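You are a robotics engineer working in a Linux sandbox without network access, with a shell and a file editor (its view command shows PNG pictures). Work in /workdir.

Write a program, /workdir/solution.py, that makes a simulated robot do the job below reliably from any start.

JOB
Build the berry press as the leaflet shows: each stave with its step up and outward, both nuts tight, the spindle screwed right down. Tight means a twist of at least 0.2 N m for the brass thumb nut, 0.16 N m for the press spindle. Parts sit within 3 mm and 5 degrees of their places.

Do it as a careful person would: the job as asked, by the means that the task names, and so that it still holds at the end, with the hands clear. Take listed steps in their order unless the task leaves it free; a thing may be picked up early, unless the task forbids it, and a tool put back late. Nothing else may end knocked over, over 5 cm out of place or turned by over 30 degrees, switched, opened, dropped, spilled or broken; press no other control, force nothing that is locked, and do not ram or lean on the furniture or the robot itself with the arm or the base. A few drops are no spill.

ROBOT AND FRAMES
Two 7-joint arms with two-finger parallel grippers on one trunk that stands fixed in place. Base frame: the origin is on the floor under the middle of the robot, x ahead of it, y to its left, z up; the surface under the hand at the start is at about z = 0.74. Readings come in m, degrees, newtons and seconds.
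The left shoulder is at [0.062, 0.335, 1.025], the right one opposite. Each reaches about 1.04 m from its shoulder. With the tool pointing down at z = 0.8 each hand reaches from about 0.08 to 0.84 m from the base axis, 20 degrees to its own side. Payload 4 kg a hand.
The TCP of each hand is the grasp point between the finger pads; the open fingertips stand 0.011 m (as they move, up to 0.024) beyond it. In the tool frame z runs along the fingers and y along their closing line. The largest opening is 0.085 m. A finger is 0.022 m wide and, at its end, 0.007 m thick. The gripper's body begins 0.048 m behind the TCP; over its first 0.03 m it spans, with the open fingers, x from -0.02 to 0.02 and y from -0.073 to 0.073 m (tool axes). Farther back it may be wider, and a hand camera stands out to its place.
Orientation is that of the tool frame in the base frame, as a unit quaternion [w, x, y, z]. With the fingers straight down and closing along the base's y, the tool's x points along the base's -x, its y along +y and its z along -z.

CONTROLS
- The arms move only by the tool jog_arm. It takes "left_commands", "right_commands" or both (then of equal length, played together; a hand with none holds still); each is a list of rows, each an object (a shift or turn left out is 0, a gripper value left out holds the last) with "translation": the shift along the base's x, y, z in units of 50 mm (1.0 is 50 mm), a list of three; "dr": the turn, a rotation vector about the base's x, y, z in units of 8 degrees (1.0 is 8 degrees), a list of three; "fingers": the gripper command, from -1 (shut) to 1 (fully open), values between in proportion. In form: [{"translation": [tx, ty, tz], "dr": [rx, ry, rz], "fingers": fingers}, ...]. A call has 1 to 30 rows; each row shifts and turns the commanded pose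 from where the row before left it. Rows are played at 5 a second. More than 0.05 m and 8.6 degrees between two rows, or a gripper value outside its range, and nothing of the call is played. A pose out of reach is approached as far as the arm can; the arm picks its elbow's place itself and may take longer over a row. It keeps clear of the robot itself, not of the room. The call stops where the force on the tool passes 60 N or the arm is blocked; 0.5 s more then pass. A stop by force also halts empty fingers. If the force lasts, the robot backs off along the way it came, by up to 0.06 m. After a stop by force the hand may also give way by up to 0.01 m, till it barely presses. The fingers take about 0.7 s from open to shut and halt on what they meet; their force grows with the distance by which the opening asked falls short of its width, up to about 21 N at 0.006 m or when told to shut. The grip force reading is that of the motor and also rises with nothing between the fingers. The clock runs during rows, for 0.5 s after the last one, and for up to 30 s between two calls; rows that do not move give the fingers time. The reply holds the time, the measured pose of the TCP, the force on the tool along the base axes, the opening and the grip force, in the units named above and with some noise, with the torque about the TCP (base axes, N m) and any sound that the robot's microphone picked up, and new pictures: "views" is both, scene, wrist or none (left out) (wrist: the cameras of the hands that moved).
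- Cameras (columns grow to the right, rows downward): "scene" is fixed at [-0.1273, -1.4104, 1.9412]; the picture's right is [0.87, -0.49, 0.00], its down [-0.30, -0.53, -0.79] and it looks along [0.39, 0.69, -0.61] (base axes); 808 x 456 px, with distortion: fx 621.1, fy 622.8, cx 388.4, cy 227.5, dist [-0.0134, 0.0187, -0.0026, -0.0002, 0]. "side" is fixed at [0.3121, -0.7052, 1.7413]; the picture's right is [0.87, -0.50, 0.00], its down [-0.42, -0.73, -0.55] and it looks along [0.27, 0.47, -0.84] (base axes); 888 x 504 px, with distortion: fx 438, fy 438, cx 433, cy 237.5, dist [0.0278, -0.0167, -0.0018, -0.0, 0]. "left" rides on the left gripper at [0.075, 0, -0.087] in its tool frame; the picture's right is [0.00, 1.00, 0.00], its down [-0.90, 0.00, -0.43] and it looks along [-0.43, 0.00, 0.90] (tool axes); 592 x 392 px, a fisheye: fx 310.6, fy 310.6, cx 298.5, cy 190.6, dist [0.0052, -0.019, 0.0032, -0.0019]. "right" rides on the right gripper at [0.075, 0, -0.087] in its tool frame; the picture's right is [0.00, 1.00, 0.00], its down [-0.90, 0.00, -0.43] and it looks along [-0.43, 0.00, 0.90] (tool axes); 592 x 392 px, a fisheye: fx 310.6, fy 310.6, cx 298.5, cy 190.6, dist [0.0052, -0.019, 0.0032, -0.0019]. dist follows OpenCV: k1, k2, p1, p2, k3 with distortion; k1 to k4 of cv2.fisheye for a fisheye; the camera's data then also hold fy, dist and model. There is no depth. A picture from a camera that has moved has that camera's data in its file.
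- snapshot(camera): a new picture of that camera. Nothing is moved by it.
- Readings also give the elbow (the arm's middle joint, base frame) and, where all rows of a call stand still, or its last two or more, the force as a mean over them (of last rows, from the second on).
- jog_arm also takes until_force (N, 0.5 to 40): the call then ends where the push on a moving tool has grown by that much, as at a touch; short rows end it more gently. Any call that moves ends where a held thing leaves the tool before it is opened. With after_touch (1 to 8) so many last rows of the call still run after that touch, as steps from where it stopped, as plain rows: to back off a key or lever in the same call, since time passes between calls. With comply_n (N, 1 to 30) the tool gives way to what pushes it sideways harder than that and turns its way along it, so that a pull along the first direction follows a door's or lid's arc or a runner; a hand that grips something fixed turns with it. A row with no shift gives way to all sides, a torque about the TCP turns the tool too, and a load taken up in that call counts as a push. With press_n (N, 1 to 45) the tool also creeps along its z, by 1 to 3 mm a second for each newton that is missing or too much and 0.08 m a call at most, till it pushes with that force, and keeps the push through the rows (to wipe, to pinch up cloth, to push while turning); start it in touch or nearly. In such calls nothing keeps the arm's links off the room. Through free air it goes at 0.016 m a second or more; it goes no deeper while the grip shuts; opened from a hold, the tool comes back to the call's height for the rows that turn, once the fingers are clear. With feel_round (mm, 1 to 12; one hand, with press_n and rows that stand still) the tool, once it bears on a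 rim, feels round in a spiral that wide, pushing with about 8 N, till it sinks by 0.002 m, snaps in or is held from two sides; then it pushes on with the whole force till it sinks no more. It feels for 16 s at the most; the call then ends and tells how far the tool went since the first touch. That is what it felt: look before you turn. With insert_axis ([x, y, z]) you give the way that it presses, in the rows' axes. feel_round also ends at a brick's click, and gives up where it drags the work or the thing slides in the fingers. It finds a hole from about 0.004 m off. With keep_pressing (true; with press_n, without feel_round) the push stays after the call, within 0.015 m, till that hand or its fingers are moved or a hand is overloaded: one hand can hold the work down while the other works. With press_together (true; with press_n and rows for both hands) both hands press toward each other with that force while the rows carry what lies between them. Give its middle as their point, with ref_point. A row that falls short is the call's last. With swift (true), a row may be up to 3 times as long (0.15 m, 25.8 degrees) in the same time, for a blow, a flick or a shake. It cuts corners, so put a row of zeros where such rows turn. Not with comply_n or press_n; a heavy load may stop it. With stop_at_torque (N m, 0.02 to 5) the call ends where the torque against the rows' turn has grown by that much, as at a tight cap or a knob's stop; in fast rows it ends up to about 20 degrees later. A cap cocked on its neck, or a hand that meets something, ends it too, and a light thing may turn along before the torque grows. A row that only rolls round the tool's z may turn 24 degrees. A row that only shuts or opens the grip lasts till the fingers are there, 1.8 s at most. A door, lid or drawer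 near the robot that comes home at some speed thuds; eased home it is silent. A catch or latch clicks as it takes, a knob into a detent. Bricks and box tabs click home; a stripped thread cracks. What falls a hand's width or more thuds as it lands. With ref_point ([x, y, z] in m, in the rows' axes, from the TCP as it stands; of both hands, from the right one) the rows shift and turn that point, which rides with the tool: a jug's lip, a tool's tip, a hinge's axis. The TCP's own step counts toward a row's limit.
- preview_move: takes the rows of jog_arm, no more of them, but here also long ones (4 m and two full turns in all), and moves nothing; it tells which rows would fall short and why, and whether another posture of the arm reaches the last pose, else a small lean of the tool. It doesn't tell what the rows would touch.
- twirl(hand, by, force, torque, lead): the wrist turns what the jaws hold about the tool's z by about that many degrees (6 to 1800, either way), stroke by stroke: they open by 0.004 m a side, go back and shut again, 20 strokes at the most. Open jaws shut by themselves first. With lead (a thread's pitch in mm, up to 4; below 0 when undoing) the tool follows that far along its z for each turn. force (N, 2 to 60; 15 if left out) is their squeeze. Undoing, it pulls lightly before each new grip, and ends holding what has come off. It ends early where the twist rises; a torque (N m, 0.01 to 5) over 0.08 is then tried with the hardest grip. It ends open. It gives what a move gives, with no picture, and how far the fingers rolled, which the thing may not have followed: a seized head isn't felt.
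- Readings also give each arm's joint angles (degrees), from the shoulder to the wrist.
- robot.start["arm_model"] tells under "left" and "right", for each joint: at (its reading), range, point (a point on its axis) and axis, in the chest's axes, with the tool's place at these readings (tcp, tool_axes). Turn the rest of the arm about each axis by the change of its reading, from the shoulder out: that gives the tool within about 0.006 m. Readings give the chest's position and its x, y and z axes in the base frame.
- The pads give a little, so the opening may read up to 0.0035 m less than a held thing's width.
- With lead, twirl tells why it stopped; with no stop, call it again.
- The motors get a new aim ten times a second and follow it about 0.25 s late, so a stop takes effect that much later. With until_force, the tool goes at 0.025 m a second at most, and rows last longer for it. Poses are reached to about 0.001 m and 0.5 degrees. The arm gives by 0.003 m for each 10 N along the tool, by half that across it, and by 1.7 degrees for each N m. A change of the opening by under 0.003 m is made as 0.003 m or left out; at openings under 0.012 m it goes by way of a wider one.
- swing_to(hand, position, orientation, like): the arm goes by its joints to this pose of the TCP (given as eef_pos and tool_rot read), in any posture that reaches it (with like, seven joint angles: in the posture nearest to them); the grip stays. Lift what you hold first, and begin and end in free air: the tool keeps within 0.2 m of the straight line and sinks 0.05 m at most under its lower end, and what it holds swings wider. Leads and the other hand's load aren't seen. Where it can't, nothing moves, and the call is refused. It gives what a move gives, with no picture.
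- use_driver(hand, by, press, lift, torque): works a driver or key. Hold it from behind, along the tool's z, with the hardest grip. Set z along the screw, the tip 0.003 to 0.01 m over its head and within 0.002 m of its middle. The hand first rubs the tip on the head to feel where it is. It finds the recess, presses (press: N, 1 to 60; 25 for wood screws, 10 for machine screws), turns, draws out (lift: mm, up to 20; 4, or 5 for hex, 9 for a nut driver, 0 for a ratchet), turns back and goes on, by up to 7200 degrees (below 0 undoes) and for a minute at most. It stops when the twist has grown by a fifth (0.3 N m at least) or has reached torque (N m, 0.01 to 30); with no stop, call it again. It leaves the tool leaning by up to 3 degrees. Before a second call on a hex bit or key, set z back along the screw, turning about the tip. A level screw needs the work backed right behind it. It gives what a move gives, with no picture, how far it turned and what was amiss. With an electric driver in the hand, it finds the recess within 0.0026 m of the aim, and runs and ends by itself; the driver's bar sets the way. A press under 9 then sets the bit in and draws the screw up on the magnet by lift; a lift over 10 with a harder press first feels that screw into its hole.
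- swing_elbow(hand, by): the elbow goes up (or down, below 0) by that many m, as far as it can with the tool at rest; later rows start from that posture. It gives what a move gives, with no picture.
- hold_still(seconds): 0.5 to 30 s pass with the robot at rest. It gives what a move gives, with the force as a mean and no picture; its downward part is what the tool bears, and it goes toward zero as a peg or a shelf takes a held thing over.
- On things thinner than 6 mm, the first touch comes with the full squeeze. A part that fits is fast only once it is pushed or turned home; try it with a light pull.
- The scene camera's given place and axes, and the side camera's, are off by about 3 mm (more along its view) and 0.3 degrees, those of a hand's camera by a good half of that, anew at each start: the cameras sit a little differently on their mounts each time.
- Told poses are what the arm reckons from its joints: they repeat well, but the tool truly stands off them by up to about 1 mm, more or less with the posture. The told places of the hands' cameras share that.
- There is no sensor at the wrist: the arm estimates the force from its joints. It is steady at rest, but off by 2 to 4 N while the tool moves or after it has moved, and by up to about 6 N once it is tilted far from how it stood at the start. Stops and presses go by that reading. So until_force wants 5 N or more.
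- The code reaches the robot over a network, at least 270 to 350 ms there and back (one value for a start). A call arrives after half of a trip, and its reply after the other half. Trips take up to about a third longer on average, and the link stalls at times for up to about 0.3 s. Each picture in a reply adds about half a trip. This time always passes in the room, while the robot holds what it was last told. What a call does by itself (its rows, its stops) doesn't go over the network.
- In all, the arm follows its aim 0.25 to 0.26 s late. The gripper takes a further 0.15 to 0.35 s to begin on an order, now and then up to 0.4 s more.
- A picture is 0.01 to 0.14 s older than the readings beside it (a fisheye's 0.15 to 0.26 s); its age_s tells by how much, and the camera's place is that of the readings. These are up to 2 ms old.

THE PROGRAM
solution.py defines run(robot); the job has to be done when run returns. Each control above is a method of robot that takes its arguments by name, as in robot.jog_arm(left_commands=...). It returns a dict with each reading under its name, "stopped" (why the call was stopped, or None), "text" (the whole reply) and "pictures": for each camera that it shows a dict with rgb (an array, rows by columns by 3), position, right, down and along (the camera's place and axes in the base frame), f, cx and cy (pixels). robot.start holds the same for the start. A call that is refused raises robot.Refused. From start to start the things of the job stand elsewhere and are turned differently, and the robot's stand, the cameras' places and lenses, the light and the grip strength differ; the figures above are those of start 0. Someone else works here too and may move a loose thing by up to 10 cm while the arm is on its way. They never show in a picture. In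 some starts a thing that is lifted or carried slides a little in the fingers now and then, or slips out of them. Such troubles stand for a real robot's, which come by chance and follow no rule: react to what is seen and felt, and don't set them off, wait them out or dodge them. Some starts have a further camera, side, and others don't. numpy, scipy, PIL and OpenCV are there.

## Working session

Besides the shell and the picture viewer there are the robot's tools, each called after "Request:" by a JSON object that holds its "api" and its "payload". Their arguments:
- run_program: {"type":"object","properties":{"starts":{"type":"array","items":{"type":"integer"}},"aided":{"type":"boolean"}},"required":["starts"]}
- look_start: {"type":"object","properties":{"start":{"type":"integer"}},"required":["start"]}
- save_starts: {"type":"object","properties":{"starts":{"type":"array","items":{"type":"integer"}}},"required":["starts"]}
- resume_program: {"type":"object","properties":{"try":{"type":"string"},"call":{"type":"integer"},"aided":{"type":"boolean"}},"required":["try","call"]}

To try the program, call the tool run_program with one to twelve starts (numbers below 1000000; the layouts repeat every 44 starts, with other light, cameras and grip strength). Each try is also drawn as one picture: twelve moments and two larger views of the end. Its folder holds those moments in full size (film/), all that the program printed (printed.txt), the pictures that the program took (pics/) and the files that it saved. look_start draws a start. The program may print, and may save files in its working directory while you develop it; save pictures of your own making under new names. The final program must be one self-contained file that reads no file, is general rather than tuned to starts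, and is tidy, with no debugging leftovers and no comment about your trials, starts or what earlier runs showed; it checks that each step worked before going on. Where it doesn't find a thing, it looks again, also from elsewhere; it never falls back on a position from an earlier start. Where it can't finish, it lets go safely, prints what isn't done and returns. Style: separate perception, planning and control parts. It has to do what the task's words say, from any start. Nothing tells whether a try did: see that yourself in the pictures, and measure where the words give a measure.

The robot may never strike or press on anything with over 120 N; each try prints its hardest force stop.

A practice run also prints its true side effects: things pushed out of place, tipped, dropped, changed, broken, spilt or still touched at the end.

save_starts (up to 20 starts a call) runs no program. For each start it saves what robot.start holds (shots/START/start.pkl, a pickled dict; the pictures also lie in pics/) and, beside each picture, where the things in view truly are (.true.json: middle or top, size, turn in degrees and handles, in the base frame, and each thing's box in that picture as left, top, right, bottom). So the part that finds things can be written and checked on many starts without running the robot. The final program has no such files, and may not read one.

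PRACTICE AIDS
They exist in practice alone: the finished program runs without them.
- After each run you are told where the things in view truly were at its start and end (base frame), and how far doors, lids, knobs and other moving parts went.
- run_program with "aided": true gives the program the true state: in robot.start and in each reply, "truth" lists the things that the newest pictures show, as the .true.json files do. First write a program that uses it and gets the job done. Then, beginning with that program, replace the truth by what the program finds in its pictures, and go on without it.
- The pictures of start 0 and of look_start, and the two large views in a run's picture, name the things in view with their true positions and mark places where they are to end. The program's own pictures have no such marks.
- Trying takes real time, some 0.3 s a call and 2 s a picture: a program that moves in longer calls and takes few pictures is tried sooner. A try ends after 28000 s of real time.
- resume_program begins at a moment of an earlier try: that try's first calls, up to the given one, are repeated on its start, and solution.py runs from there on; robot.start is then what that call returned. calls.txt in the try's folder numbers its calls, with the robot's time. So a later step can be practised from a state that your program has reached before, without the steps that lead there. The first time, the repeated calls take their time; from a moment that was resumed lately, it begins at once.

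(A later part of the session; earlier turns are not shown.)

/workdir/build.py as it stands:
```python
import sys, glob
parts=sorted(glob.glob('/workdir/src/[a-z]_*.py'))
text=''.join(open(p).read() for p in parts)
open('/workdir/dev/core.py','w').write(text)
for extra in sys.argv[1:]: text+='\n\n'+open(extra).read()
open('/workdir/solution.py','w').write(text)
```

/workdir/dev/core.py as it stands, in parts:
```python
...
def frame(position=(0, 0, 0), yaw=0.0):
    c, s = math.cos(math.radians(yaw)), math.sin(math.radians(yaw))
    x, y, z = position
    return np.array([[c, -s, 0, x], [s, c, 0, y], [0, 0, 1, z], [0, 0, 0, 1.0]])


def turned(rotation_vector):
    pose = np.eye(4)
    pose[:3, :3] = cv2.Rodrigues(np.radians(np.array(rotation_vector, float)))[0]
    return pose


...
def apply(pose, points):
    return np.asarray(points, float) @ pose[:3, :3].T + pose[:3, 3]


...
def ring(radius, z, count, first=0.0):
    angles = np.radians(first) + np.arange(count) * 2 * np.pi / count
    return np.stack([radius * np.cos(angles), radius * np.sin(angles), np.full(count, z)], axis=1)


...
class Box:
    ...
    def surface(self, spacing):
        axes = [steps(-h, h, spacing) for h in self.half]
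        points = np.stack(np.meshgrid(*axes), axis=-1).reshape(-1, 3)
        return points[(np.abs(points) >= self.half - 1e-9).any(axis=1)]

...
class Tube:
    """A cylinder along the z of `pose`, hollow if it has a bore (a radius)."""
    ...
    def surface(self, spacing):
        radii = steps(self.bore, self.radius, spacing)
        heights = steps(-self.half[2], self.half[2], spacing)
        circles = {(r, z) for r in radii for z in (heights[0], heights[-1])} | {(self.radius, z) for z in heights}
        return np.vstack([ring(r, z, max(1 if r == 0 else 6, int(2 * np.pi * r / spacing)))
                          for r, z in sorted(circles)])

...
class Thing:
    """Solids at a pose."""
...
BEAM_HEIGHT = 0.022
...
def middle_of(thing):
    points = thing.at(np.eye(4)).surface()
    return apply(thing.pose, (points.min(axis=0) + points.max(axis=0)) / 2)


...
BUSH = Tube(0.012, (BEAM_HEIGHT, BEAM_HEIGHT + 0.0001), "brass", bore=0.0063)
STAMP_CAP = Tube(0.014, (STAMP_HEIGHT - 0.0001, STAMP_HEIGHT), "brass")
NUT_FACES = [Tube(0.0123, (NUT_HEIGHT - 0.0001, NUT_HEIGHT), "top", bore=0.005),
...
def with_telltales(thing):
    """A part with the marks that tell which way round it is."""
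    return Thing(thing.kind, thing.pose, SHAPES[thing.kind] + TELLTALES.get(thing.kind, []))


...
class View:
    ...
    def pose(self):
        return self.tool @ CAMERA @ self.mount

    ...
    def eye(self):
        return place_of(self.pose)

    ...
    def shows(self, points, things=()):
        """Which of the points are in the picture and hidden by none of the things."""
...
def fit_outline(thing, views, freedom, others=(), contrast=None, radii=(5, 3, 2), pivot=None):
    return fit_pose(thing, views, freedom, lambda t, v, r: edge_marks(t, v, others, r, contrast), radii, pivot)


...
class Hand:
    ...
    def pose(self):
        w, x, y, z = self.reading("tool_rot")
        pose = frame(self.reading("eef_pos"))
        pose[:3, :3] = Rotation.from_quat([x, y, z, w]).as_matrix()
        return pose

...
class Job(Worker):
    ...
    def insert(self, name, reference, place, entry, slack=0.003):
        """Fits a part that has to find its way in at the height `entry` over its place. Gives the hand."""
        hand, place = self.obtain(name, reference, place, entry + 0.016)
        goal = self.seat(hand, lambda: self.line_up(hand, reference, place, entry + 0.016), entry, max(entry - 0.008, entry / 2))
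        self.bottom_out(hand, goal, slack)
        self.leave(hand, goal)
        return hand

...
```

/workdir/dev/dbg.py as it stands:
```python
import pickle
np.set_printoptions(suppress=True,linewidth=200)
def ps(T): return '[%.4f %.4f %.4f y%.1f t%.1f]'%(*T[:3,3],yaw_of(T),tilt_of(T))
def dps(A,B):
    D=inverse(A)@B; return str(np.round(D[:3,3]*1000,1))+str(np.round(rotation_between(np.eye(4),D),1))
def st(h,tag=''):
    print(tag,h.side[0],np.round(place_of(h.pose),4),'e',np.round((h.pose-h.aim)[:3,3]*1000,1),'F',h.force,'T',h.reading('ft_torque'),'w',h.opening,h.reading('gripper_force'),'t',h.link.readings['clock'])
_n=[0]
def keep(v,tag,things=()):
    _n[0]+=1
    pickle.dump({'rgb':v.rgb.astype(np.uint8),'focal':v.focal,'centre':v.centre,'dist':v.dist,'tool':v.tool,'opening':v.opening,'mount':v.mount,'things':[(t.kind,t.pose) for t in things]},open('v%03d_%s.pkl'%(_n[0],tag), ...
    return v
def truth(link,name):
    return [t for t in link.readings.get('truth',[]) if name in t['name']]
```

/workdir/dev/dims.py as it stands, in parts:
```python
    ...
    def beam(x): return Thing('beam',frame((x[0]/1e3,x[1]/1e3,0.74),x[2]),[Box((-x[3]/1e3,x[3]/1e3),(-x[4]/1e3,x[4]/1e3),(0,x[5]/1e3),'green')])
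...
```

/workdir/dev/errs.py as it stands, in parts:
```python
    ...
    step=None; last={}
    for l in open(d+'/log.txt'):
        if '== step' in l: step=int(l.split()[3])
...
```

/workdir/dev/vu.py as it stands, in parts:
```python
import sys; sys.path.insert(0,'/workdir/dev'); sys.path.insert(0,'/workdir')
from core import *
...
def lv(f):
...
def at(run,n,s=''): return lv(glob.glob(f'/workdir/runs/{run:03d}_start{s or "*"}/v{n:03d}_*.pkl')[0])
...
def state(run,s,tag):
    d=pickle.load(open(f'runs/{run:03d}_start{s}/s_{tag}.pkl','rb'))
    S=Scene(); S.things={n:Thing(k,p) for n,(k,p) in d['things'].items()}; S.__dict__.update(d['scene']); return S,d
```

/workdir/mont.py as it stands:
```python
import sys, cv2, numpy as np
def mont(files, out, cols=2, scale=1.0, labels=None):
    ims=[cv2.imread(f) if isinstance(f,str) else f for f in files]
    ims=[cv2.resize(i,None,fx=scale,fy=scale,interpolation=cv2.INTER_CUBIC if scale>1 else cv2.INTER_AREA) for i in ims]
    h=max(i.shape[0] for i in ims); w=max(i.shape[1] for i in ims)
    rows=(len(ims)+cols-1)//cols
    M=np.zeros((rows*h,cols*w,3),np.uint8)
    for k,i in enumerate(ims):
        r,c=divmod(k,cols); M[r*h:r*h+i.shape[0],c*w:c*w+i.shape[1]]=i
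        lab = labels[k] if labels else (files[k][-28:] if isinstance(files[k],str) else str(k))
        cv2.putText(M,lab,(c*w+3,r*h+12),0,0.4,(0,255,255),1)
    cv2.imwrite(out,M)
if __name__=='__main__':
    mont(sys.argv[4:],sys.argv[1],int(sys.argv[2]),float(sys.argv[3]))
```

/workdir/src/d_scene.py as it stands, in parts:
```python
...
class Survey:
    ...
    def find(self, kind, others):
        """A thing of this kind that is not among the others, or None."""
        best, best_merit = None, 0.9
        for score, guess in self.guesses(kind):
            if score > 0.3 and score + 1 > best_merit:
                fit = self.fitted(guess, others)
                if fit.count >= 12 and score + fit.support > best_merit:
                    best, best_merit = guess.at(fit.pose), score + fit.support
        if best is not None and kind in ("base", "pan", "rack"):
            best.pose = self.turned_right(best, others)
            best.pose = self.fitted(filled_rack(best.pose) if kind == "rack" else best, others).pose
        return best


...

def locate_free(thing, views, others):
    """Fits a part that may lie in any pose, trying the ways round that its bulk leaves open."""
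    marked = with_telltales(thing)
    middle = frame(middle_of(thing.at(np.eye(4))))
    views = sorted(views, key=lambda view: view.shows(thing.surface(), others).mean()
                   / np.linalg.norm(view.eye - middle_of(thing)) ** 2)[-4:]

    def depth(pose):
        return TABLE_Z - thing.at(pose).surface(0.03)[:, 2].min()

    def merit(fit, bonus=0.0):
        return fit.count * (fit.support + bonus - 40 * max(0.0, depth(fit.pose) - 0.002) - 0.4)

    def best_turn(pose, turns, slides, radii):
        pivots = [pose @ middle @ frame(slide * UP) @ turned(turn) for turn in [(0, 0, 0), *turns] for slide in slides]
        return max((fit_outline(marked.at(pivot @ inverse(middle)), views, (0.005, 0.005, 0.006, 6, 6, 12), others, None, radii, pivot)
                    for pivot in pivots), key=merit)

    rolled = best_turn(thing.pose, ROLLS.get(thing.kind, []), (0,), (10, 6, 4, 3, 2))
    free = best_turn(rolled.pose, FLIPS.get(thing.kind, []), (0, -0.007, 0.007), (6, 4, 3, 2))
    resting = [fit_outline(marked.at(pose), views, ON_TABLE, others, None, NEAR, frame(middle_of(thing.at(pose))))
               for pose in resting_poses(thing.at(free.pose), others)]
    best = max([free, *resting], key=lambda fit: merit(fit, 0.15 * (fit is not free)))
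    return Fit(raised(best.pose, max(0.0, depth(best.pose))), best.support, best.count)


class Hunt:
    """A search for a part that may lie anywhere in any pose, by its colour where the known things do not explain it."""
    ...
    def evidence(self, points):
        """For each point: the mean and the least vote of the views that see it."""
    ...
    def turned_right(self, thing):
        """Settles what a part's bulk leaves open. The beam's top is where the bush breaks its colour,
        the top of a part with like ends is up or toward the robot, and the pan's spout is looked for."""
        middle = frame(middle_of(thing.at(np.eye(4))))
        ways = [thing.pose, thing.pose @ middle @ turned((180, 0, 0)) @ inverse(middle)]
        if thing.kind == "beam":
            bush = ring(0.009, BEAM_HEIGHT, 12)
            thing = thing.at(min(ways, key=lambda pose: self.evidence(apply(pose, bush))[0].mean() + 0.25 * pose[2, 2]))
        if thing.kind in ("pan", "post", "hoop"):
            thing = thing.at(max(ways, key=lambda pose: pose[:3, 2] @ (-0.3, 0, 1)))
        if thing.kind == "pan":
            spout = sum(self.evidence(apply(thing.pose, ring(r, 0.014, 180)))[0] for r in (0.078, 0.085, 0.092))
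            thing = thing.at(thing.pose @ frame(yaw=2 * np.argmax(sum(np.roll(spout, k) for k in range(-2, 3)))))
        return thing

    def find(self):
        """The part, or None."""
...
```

```bash
cd /workdir; cat > /tmp/ed2.py <<'EOF'
import sys; sys.path.insert(0,'/workdir/dev'); from ed import *
sub('d','''def locate_free(thing, views, others):
    """Fits a part that may lie in any pose, trying the ways round that its bulk leaves open."""
    marked = with_telltales(thing)
    middle = frame(middle_of(thing.at(np.eye(4))))
    views = sorted(views, key=lambda view: view.shows(thing.surface(), others).mean()
                   / np.linalg.norm(view.eye - middle_of(thing)) ** 2)[-4:]
''','''def best_views(thing, views, others, count):
    """The views in which most is seen of a thing."""
    def size(view):
        return view.shows(thing.surface(), others).mean() / np.linalg.norm(view.eye - middle_of(thing)) ** 2

    return sorted(views, key=size)[-count:]


def bush_shown(beam, views, others):
    """How well the views show the rim of the bush, which only the beam's top has; middling where it is hidden."""
    rim = Thing("beam", beam.pose, [BUSH_RIM])
    fit = fit_outline(rim, best_views(beam, views, others, 3), (0.002, 0.002, 0, 0, 0, 0), [*others, beam], None, (4, 3, 2))
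    return fit.support if fit.count >= 12 else 0.42


def locate_free(thing, views, others):
    """Fits a part that may lie in any pose, trying the ways round that its bulk leaves open."""
    marked = with_telltales(thing)
    middle = frame(middle_of(thing.at(np.eye(4))))
    views = best_views(thing, views, others, 4)
''')
sub('d','''The beam's top is where the bush breaks its colour,''','''The beam's top is where the bush shows,''')
sub('d','''            bush = ring(0.009, BEAM_HEIGHT, 12)
            thing = thing.at(min(ways, key=lambda pose: self.evidence(apply(pose, bush))[0].mean() + 0.25 * pose[2, 2]))
''','''            thing = max((thing.at(pose) for pose in ways), key=lambda beam: bush_shown(beam, self.views, self.others))
''')
sub('b','''STAMP_CAP =''','''BUSH_RIM = Tube(0.012, (BEAM_HEIGHT, BEAM_HEIGHT + 0.0001), "brass")
STAMP_CAP =''')
sub('d','if score > 0.3 and score + 1','if score > 0.25 and score + 1')
EOF
python3 /tmp/ed2.py; python3 build.py; cat > /tmp/e2.py <<'EOF'
from vu import *
import re,time
def hv(d,a,b): return [lv(f) for f in sorted(glob.glob(d+'/v*.pkl'),key=lambda f:int(os.path.basename(f)[1:].split('_')[0])) if a<int(os.path.basename(f)[1:].split('_')[0])<=b]
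k=0
for d in sorted(glob.glob('runs/06[3-6]_start*')):
    for m in re.finditer(r'\[(\d+)\] hunt beam (13) \[(\S+) (\S+) (\S+) y(\S+) t(\S+)\]',open(d+'/log.txt').read()):
        n=int(m.group(1)); vs=hv(d,n-70,n)[-13:]; O=[t for t in vs[-1].things if t.kind!='beam']
        sc=state(int(d[5:8]),int(d.split('start')[1]),'0')[0] if 0 else None
        import pickle
        f=sorted(glob.glob(d+'/s_*.pkl'))[0]
        table=state(int(d[5:8]),int(d.split('start')[1]),os.path.basename(f)[2:-4])[0].table
        t0=time.time()
        b=Hunt(vs,'beam',O,table).find()
        print(d[5:],n,len(vs),m.groups()[2:], None if b is None else (ps(b.pose), [round(bush_shown(b.at(P),vs,O),2) for P in (b.pose,b.pose@frame((0,0,.011))@turned((180,0,0))@frame((0,0,-.011)))]),round(time.time()-t0))
EOF
cd dev; PYTHONPATH=$PYTHONPATH:. timeout 550 python3 /tmp/e2.py
```

```text
063_start22 714 13 ('0.4862', '-0.2318', '0.7793', '-86.9', '165.5') ('[0.4811 -0.2295 0.7582 y-86.9 t15.3]', [0.43, 0.42]) 12
063_start22 800 13 ('0.5292', '0.3920', '0.7400', '60.4', '0.0') ('[0.5289 0.3920 0.7400 y60.6 t0.0]', [0.97, 0.42]) 14
063_start22 850 13 ('0.5368', '0.3892', '0.7400', '61.2', '0.0') ('[0.5368 0.3891 0.7400 y61.1 t0.0]', [1.0, 0.42]) 15
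063_start29 145 13 ('0.4806', '-0.0500', '0.7400', '88.0', '0.0') ('[0.4806 -0.0500 0.7400 y87.9 t0.0]', [1.0, 0.42]) 15
063_start29 789 13 ('0.4928', '-0.0577', '0.9528', '61.8', '178.7') ('[0.4924 -0.0577 0.9311 y61.8 t0.7]', [0.96, 0.42]) 11
063_start29 927 13 ('0.4932', '0.2538', '0.7400', '179.9', '0.0') ('[0.4932 0.2538 0.7400 y180.0 t0.0]', [0.96, 0.42]) 15
063_start30 143 13 ('0.5585', '0.4839', '0.7400', '-30.0', '0.0') ('[0.5586 0.4839 0.7400 y150.0 t0.0]', [1.0, 0.42]) 14
064_start0 262 13 ('0.5631', '0.4567', '0.8600', '-57.4', '90.0') ('[0.5629 0.4567 0.8600 y-57.4 t90.0]', [0.87, 0.28]) 7
064_start0 346 13 ('0.5626', '0.4568', '0.8600', '121.4', '90.0') ('[0.5628 0.4569 0.8600 y121.6 t90.0]', [0.89, 0.24]) 7
064_start0 429 13 ('0.5626', '0.4569', '0.8600', '121.8', '90.0') ('[0.5628 0.4569 0.8600 y-58.1 t90.0]', [0.87, 0.24]) 7
064_start0 509 13 ('0.5627', '0.4570', '0.8600', '122.0', '90.0') ('[0.5627 0.4570 0.8600 y-57.5 t90.0]', [0.76, 0.34]) 10
064_start11 164 13 ('0.5916', '-0.7079', '0.7620', '2.2', '180.0') ('[0.5916 -0.7078 0.7620 y2.1 t180.0]', [0.42, 0.14]) 14
064_start11 334 13 ('0.5935', '-0.6292', '0.7620', '-68.7', '180.0') ('[0.5933 -0.6294 0.7620 y-68.7 t180.0]', [0.42, 0.0]) 12
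064_start11 409 13 ('0.4842', '-0.6390', '0.7620', '107.3', '180.0') ('[0.4841 -0.6391 0.7620 y107.3 t180.0]', [0.42, 0.0]) 13
064_start11 480 13 ('0.4740', '-0.6809', '0.7620', '-76.5', '180.0') ('[0.4641 -0.6829 0.7690 y-76.1 t134.6]', [0.42, 0.3]) 12
064_start11 540 13 ('0.4602', '-0.6185', '0.7620', '111.6', '180.0') ('[0.4602 -0.6186 0.7620 y111.5 t180.0]', [0.42, 0.0]) 11
064_start28 270 13 ('0.5017', '-0.5973', '0.8600', '-124.8', '90.0') ('[0.5017 -0.5972 0.8600 y-125.4 t90.0]', [1.0, 0.0]) 7
064_start28 429 13 ('0.5016', '-0.5977', '0.8600', '-124.0', '90.0') ('[0.5018 -0.5976 0.8600 y-125.4 t90.0]', [1.0, 0.1]) 9
066_start44 787 13 ('0.4816', '-0.0447', '0.9132', '90.0', '1.9') ('[0.4814 -0.0448 0.9133 y90.0 t2.9]', [0.99, 0.42]) 12
066_start46 603 13 ('0.4960', '-0.5034', '0.7400', '0.6', '0.0') ('[0.4960 -0.5033 0.7400 y0.6 t0.0]', [1.0, 0.42]) 14
066_start48 110 13 ('0.3797', '-0.1411', '0.7400', '102.1', '0.0') ('[0.3797 -0.1410 0.7400 y-78.0 t0.0]', [1.0, 0.42]) 15
066_start51 119 13 ('0.6012', '0.4929', '0.7620', '150.2', '180.0') ('[0.5799 0.5048 0.7400 y150.2 t0.0]', [0.64, 0.42]) 7
066_start51 751 13 ('0.5589', '0.4641', '0.7400', '59.0', '0.0') ('[0.5652 0.4680 0.7694 y60.1 t171.7]', [0.42, 0.28]) 13
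066_start51 902 13 ('0.5376', '0.2942', '0.7400', '119.9', '0.0') ('[0.5375 0.2942 0.7400 y119.8 t0.0]', [1.0, 0.42]) 14
066_start54 144 13 ('0.5386', '0.4435', '0.7400', '-179.8', '0.0') ('[0.5387 0.4436 0.7400 y-179.8 t0.0]', [1.0, 0.42]) 14
066_start56 143 13 ('0.5388', '0.5124', '0.7400', '179.8', '0.0') ('[0.5389 0.5124 0.7400 y179.7 t0.0]', [1.0, 0.42]) 14
```

```bash
cd /workdir; cat src/f_control.py; cat mk.sh; ls dev/h; cat dev/h/log*.py 2>/dev/null | head -150
```

```text
# =====================================================================================
# Control
# =====================================================================================

ROW_SHIFT, ROW_TURN, MAX_ROWS = 0.05, 8.0, 30
BRISK, STEADY, SLOW, CREEP = 0.04, 0.02, 0.006, 0.002


def quaternion(pose):
    x, y, z, w = Rotation.from_matrix(pose[:3, :3]).as_quat()
    return [float(w), float(x), float(y), float(z)]


def rows_along(start, poses):
    """Rows through the poses and the pose where they end. The robot reads three decimals,
    so each row makes up for the rounding of the one before."""
    rows, now = [], start
    for pose in poses:
        shift = np.round((pose[:3, 3] - now[:3, 3]) / ROW_SHIFT, 3)
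        turn = np.round(rotation_between(now, pose) / ROW_TURN, 3)
        rows.append({"translation": shift.tolist(), "dr": turn.tolist()})
        now = frame(now[:3, 3] + shift * ROW_SHIFT) @ turned(turn * ROW_TURN) @ frame(-now[:3, 3]) @ now
    return rows, now


def finger_row(opening):
    return {"fingers": float(np.clip(2 * opening / MAX_OPENING - 1, -1, 1))}


class Link:
    """The robot and its latest readings."""

    def __init__(self, robot):
        self.robot, self.readings = robot, robot.start

    def call(self, control, **arguments):
        try:
            reply = getattr(self.robot, control)(**arguments)
        except self.robot.Refused as refusal:
            raise Trouble(f"{control} was refused: {refusal}") from None
        if "left_eef_pos" in reply:
            self.readings = reply
        return reply


class Hand:
    """One arm with its gripper and camera.

    `aim` is the pose that it was last told; `load` is the thing that it holds, in the tool frame.
    """

    def __init__(self, link, side):
        self.link, self.side = link, side
        self.aim = self.pose
        self.mount = np.eye(4)
        self.load, self.load_name, self.grip = None, None, None

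    def reading(self, name):
        return self.link.readings[f"{self.side}_{name}"]

    @property
    def pose(self):
        w, x, y, z = self.reading("tool_rot")
        pose = frame(self.reading("eef_pos"))
        pose[:3, :3] = Rotation.from_quat([x, y, z, w]).as_matrix()
        return pose

    @property
    def opening(self):
        return self.reading("grip_width")

    @property
    def force(self):
        return np.array(self.reading("wrist_force"))

    @property
    def body(self):
        """The gripper with its load, in the tool frame."""
        return joined(gripper(np.eye(4), self.opening), *([self.load] if self.load else []))

    @property
    def carried(self):
        """The load where it is in the room."""
        return self.load.at(self.pose @ self.load.pose)

    def pose_for(self, goal):
        """The tool's pose that brings the load to this goal."""
        return goal @ inverse(self.load.pose)

    def spans(self, width):
        """Whether the shut fingers have something of this width between them."""
        return max(0.0012, width - 0.004) < self.opening < width + 0.003

    @property
    def empty(self):
        """Whether the shut fingers have met each other."""
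        return self.opening < 0.0012

    def play(self, rows, **options):
        return self.link.call("jog_arm", **{f"{self.side}_commands": rows}, **options)

    def follow(self, poses, **options):
        """Goes through the poses, one row each. Gives the reason if the arm stopped early."""
        for first in range(0, len(poses), MAX_ROWS):
            rows, end = rows_along(self.aim, poses[first:first + MAX_ROWS])
            reply = self.play(rows, **options)
            self.aim = self.pose if reply["stopped"] or "press_n" in options else end
            if reply["stopped"]:
                return reply["stopped"]
        return None

    def go(self, *targets, pace=BRISK, **options):
        """Moves in straight lines from target to target."""
        poses, start = [], self.aim
        for target in targets:
            poses += line_between(self.side, start, target, pace)
            start = target
        return self.follow(poses, **options)

    def move(self, *targets, pace=BRISK):
        """Moves through free air, and makes sure that the hand arrives."""
        for _ in range(2):
            start = self.aim
            stopped = self.go(*targets, pace=pace)
            if stopped:
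                raise Trouble(f"the {self.side} hand {stopped}")
            miss = place_of(self.pose) - place_of(self.aim)
            if np.linalg.norm(miss) < 0.0035 and np.linalg.norm(rotation_between(self.pose, self.aim)) < 2:
                self.aim = shifted(self.aim, miss * 0.5 * (gap(start, self.aim) > 0.1))
                return
            self.aim, targets = self.pose, targets[-1:]
        raise Trouble(f"the {self.side} hand falls short of its aim")

    def settle(self, target, point=(0, 0, 0), tolerance=0.0004, span=0.0):
        """Trims the aim till a point in the tool frame, and all within a level `span` of it,
        is at the place that it has at `target`."""
        for _ in range(4):
            here = apply(self.pose, point)
            miss, turn = here - apply(target, point), rotation_between(target, self.pose)[2] * (span > 0)
            if np.linalg.norm(miss * (1, 1, 0.4)) + span * abs(math.radians(turn)) < tolerance:
                return
            self.go(frame(here - miss * (0.9, 0.9, 0.6), -0.9 * turn) @ frame(-here) @ self.aim)

    def touch(self, way, force=6.0, pace=CREEP):
        """Shifts the hand by `way` or till it meets something. True if it did.
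        The felt force can jump as the arm sets off, so a stop right there is tried once more."""
        start, origin, along = self.aim, self.pose, unit(np.asarray(way, float))
        for _ in range(2):
            stopped = self.go(shifted(start, way), pace=pace, until_force=force)
            if stopped and "row's line" in stopped:
                self.aim = shifted(start, along * (along @ (place_of(self.pose) - place_of(start))))
            if not stopped or gap(origin, self.pose) > 0.001:
                break
        return bool(stopped)

    def swing(self, target):
        """Takes the arm to the target in a posture with the elbow up and the wrist unwound."""
        self.link.call("swing_to", hand=self.side, position=place_of(target).tolist(),
                       orientation=quaternion(target), like=easy_joints(self.side, target))
        self.aim = target

    def roll(self, by, pace, pitch=0.0, **options):
        """Rolls the tool clockwise, following a thread of this pitch. Gives the reason if it stopped early."""
        angles = np.linspace(0, by, math.ceil(abs(by) / pace) + 1)[1:]
        return self.follow([self.aim @ frame((0, 0, pitch * angle / 360), angle) for angle in angles], **options)

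    def twirl(self, by, pitch, torque):
        """Screws a nut on, stroke by stroke, and unwinds the open hand. True if the twist has risen to the torque."""
        reply = self.link.call("twirl", hand=self.side, by=float(by), lead=1000 * pitch, torque=torque)
        self.aim = self.pose
        self.roll(self.reading("joint angles")[6] * (-1 if self.side == "left" else 1), 20)
        return "torque" in (reply["stopped"] or "")

    def twist(self):
        """The torque about the vertical that the tool feels at rest."""
        return self.rest(4)[f"{self.side}_ft_torque"][2]

    def rest(self, rows=2, **options):
        return self.play([{}] * rows, **options)

    def set_opening(self, opening):
        self.play([finger_row(opening)])

    def look(self):
        reply = self.rest(views="wrist")
        return View(reply["pictures"][self.side], place_of(self.pose), self.opening, self.mount)
#!/bin/bash
# usage: mk.sh [RUN:START step] [LAST]
cd /workdir; : > /tmp/opt.py
if [ -n "$1" ] && [ "$1" != "-" ]; then d=$(printf %03d ${1%:*})_start${1#*:}; echo "RESUME=('$d','$2')" >> /tmp/opt.py; echo $d $(grep -h "saved $2 " runs/$d/log.txt | tail -1); fi
[ -n "$3" ] && echo "LAST=$3" >> /tmp/opt.py
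python3 build.py dev/dbg.py dev/h/common.py dev/h/full.py /tmp/opt.py $EXTRA; python3 -m pyflakes dev/core.py 2>/dev/null
common.py
dropdata.py
dropfn.py
drops.py
full.py
p1.py
p10.py
p11.py
p12.py
p13.py
p14.py
p15.py
p16.py
p17.py
p18.py
p19.py
p2.py
p20.py
p21.py
p22.py
p23.py
p24.py
p3.py
p4.py
p5.py
p6.py
p7.py
p8.py
p9.py
q1.py
r1.py
x.py
```

```bash
cd /workdir; cat dev/h/full.py; cat dev/lg.sh; grep -n "falls short" runs/06[3-6]*/log.txt | cut -c1-200
```

```text
import traceback
RESUME=None; LAST=99; FIRST=[0]
fit_pose=_fit
def _wrap(name):
    f=globals()[name]
    def g(thing,views,*a,**k):
        r=f(thing,views,*a,**k); log(name,thing.kind,len(views),dps(thing.pose,r.pose),'%.2f'%r.support,r.count,'<'+sys._getframe(1).f_code.co_name); return r
    globals()[name]=g
import sys
for _n_ in ('locate','locate_held','locate_on_axis','locate_hanging'): _wrap(_n_)
_pr=presence
def presence(t,*a):
    r=_pr(t,*a); log('presence',t.kind,'%.2f'%r); return r
_cal=calibrate_mount
def calibrate_mount(*a):
    m,p=_cal(*a); log('mount',dps(np.eye(4),m),ps(p)); return m,p
_take=Worker.close_on
_lr=locate_rack
def locate_rack(rack,views):
    log('rack',len(views),['%.2f'%fit_outline(filled_rack(rack.pose@frame(yaw=t),STAVE_FACES),views,ON_TABLE,(),None,NEAR).support for t in (0,180)]); r=_lr(rack,views); log('rack',dps(rack.pose,r.pose)); return r
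_se=Hand.settle
def settle(self,target,point=(0,0,0),*a,**k):
    c=CALLS[0]; a0=self.aim; m0=apply(self.pose,point)-apply(target,point); _se(self,target,point,*a,**k)
    log('settle',CALLS[0]-c,np.round(1000*m0,1),np.round(1000*(apply(self.pose,point)-apply(target,point)),1),np.round(1000*(apply(self.aim,point)-apply(a0,point)),1))
Hand.settle=settle
def close_on(self,hand,name,grip):
    log('grip',name,hand.side,'miss',np.round(1000*(place_of(hand.pose)-place_of(self.scene[name].pose@grip.pose)),1),ps(hand.aim),'lean%.0f'%(180-tilt_of(hand.aim))); _take(self,hand,name,grip); log('opening',hand.opening)
Worker.close_on=close_on
_tw=Hand.twirl
def twirl(self,by,*a):
    r=_tw(self,by,*a); log('twirl',round(by),r,{k:v for k,v in brief(self.link.readings).items()}); return r
Hand.twirl=twirl
_ts=Hand.twist
def twist(self):
    r=_ts(self); log('twist',r); return r
Hand.twist=twist
_up=Scene.update
def update(self,survey):
    old={n:t.pose for n,t in self.things.items()}; _up(self,survey)
    log('survey',' '.join('%s%s'%(n,ps(t.pose)) for n,t in self.things.items() if (n not in old and 'stave' not in n) or (n in old and gap(old[n],t.pose)>0.001)),'MISSING',[n for n in LOOSE if n not in self.things])
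Scene.update=update
_ti=Trouble.__init__
def _init(self,*a):
    Exception.__init__(self,*a)
    if sys._getframe(2).f_code.co_name!='low_route': log('TROUBLE',*a,'<',' '.join(f.name for f in traceback.extract_stack()[-6:-1]))
Trouble.__init__=_init
_pe=Job.persist
def persist(self,step):
    global ATTEMPTS
    ATTEMPTS=globals().get('TRIES',8); return _pe(self,step)
Job.persist=persist
_ji=Job.__init__
def _jinit(self,robot):
    _ji(self,robot); JOB[0]=self
    if RESUME:
        restore(self,*RESUME)
        if RESUME[1][0]!='r': FIRST[0]=int(RESUME[1])+1
        else:
            for l in open('/workdir/runs/%s/log.txt'%RESUME[0]):
                if '== step' in l: FIRST[0]=int(l.split()[3])
                if 'saved %s '%RESUME[1] in l: break
Job.__init__=_jinit
_steps=Job.steps
def _mk(job,k,title,step):
    def go():
        log('== step',k,title); step(); truths(job); save(job,str(k))
    return go
def _jsteps(self):
    return [(t,_mk(self,k,t,s)) for k,(t,s) in enumerate(_steps(self)) if (not RESUME or k>=FIRST[0]) and k<=LAST]
Job.steps=_jsteps

def truths(job):
    if 'truth' not in job.link.robot.start: return
    T=job.link.call('snapshot',camera='scene').get('truth',[])
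    log('TRUTH',[(t['name'],t.get('centre'),t.get('yaw'),t.get('tilt')) for t in T])
_hf=Hunt.find
def hfind(self):
    t0=time.time(); r=_hf(self); log('hunt',self.kind,len(self.views),'NONE' if r is None else ps(r.pose)+' mid '+str(np.round(middle_of(r),3)),'%.0fs'%(time.time()-t0)); return r
Hunt.find=hfind
_pm=plan_move
def plan_move(thing,*a):
    r=_pm(thing,*a); log('plan_move',thing.kind,ps(thing.pose),'->',r and (r[0],ps(r[2]))); return r
_pd=plan_drag
def plan_drag(thing,*a):
    r=_pd(thing,*a); log('plan_drag',r[0],ps(r[1]),np.round(r[2],3)); return r
_sv=Worker.survey
def survey(self):
    _sv(self)
    if self.surveys>1: truths(self); save(self,'r%d'%self.surveys)
Worker.survey=survey
#!/bin/bash
awk -F'[][]' -v a=$3 -v b=$4 '$2>=a && $2<=b' /workdir/runs/$(printf %03d $1)_start$2/log.txt | grep -v "TRUTH\|] fit \|saved\|] opening" | cut -c1-${W:-170}
runs/063_start27/log.txt:248:[505] TROUBLE the left hand falls short of its aim < seat <lambda> line_up travel move
runs/066_start44/log.txt:213:[454] TROUBLE the left hand falls short of its aim < obtain set_aside take reach_for move
runs/066_start48/log.txt:271:[580] TROUBLE the right hand falls short of its aim < obtain take reach_for travel move
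```

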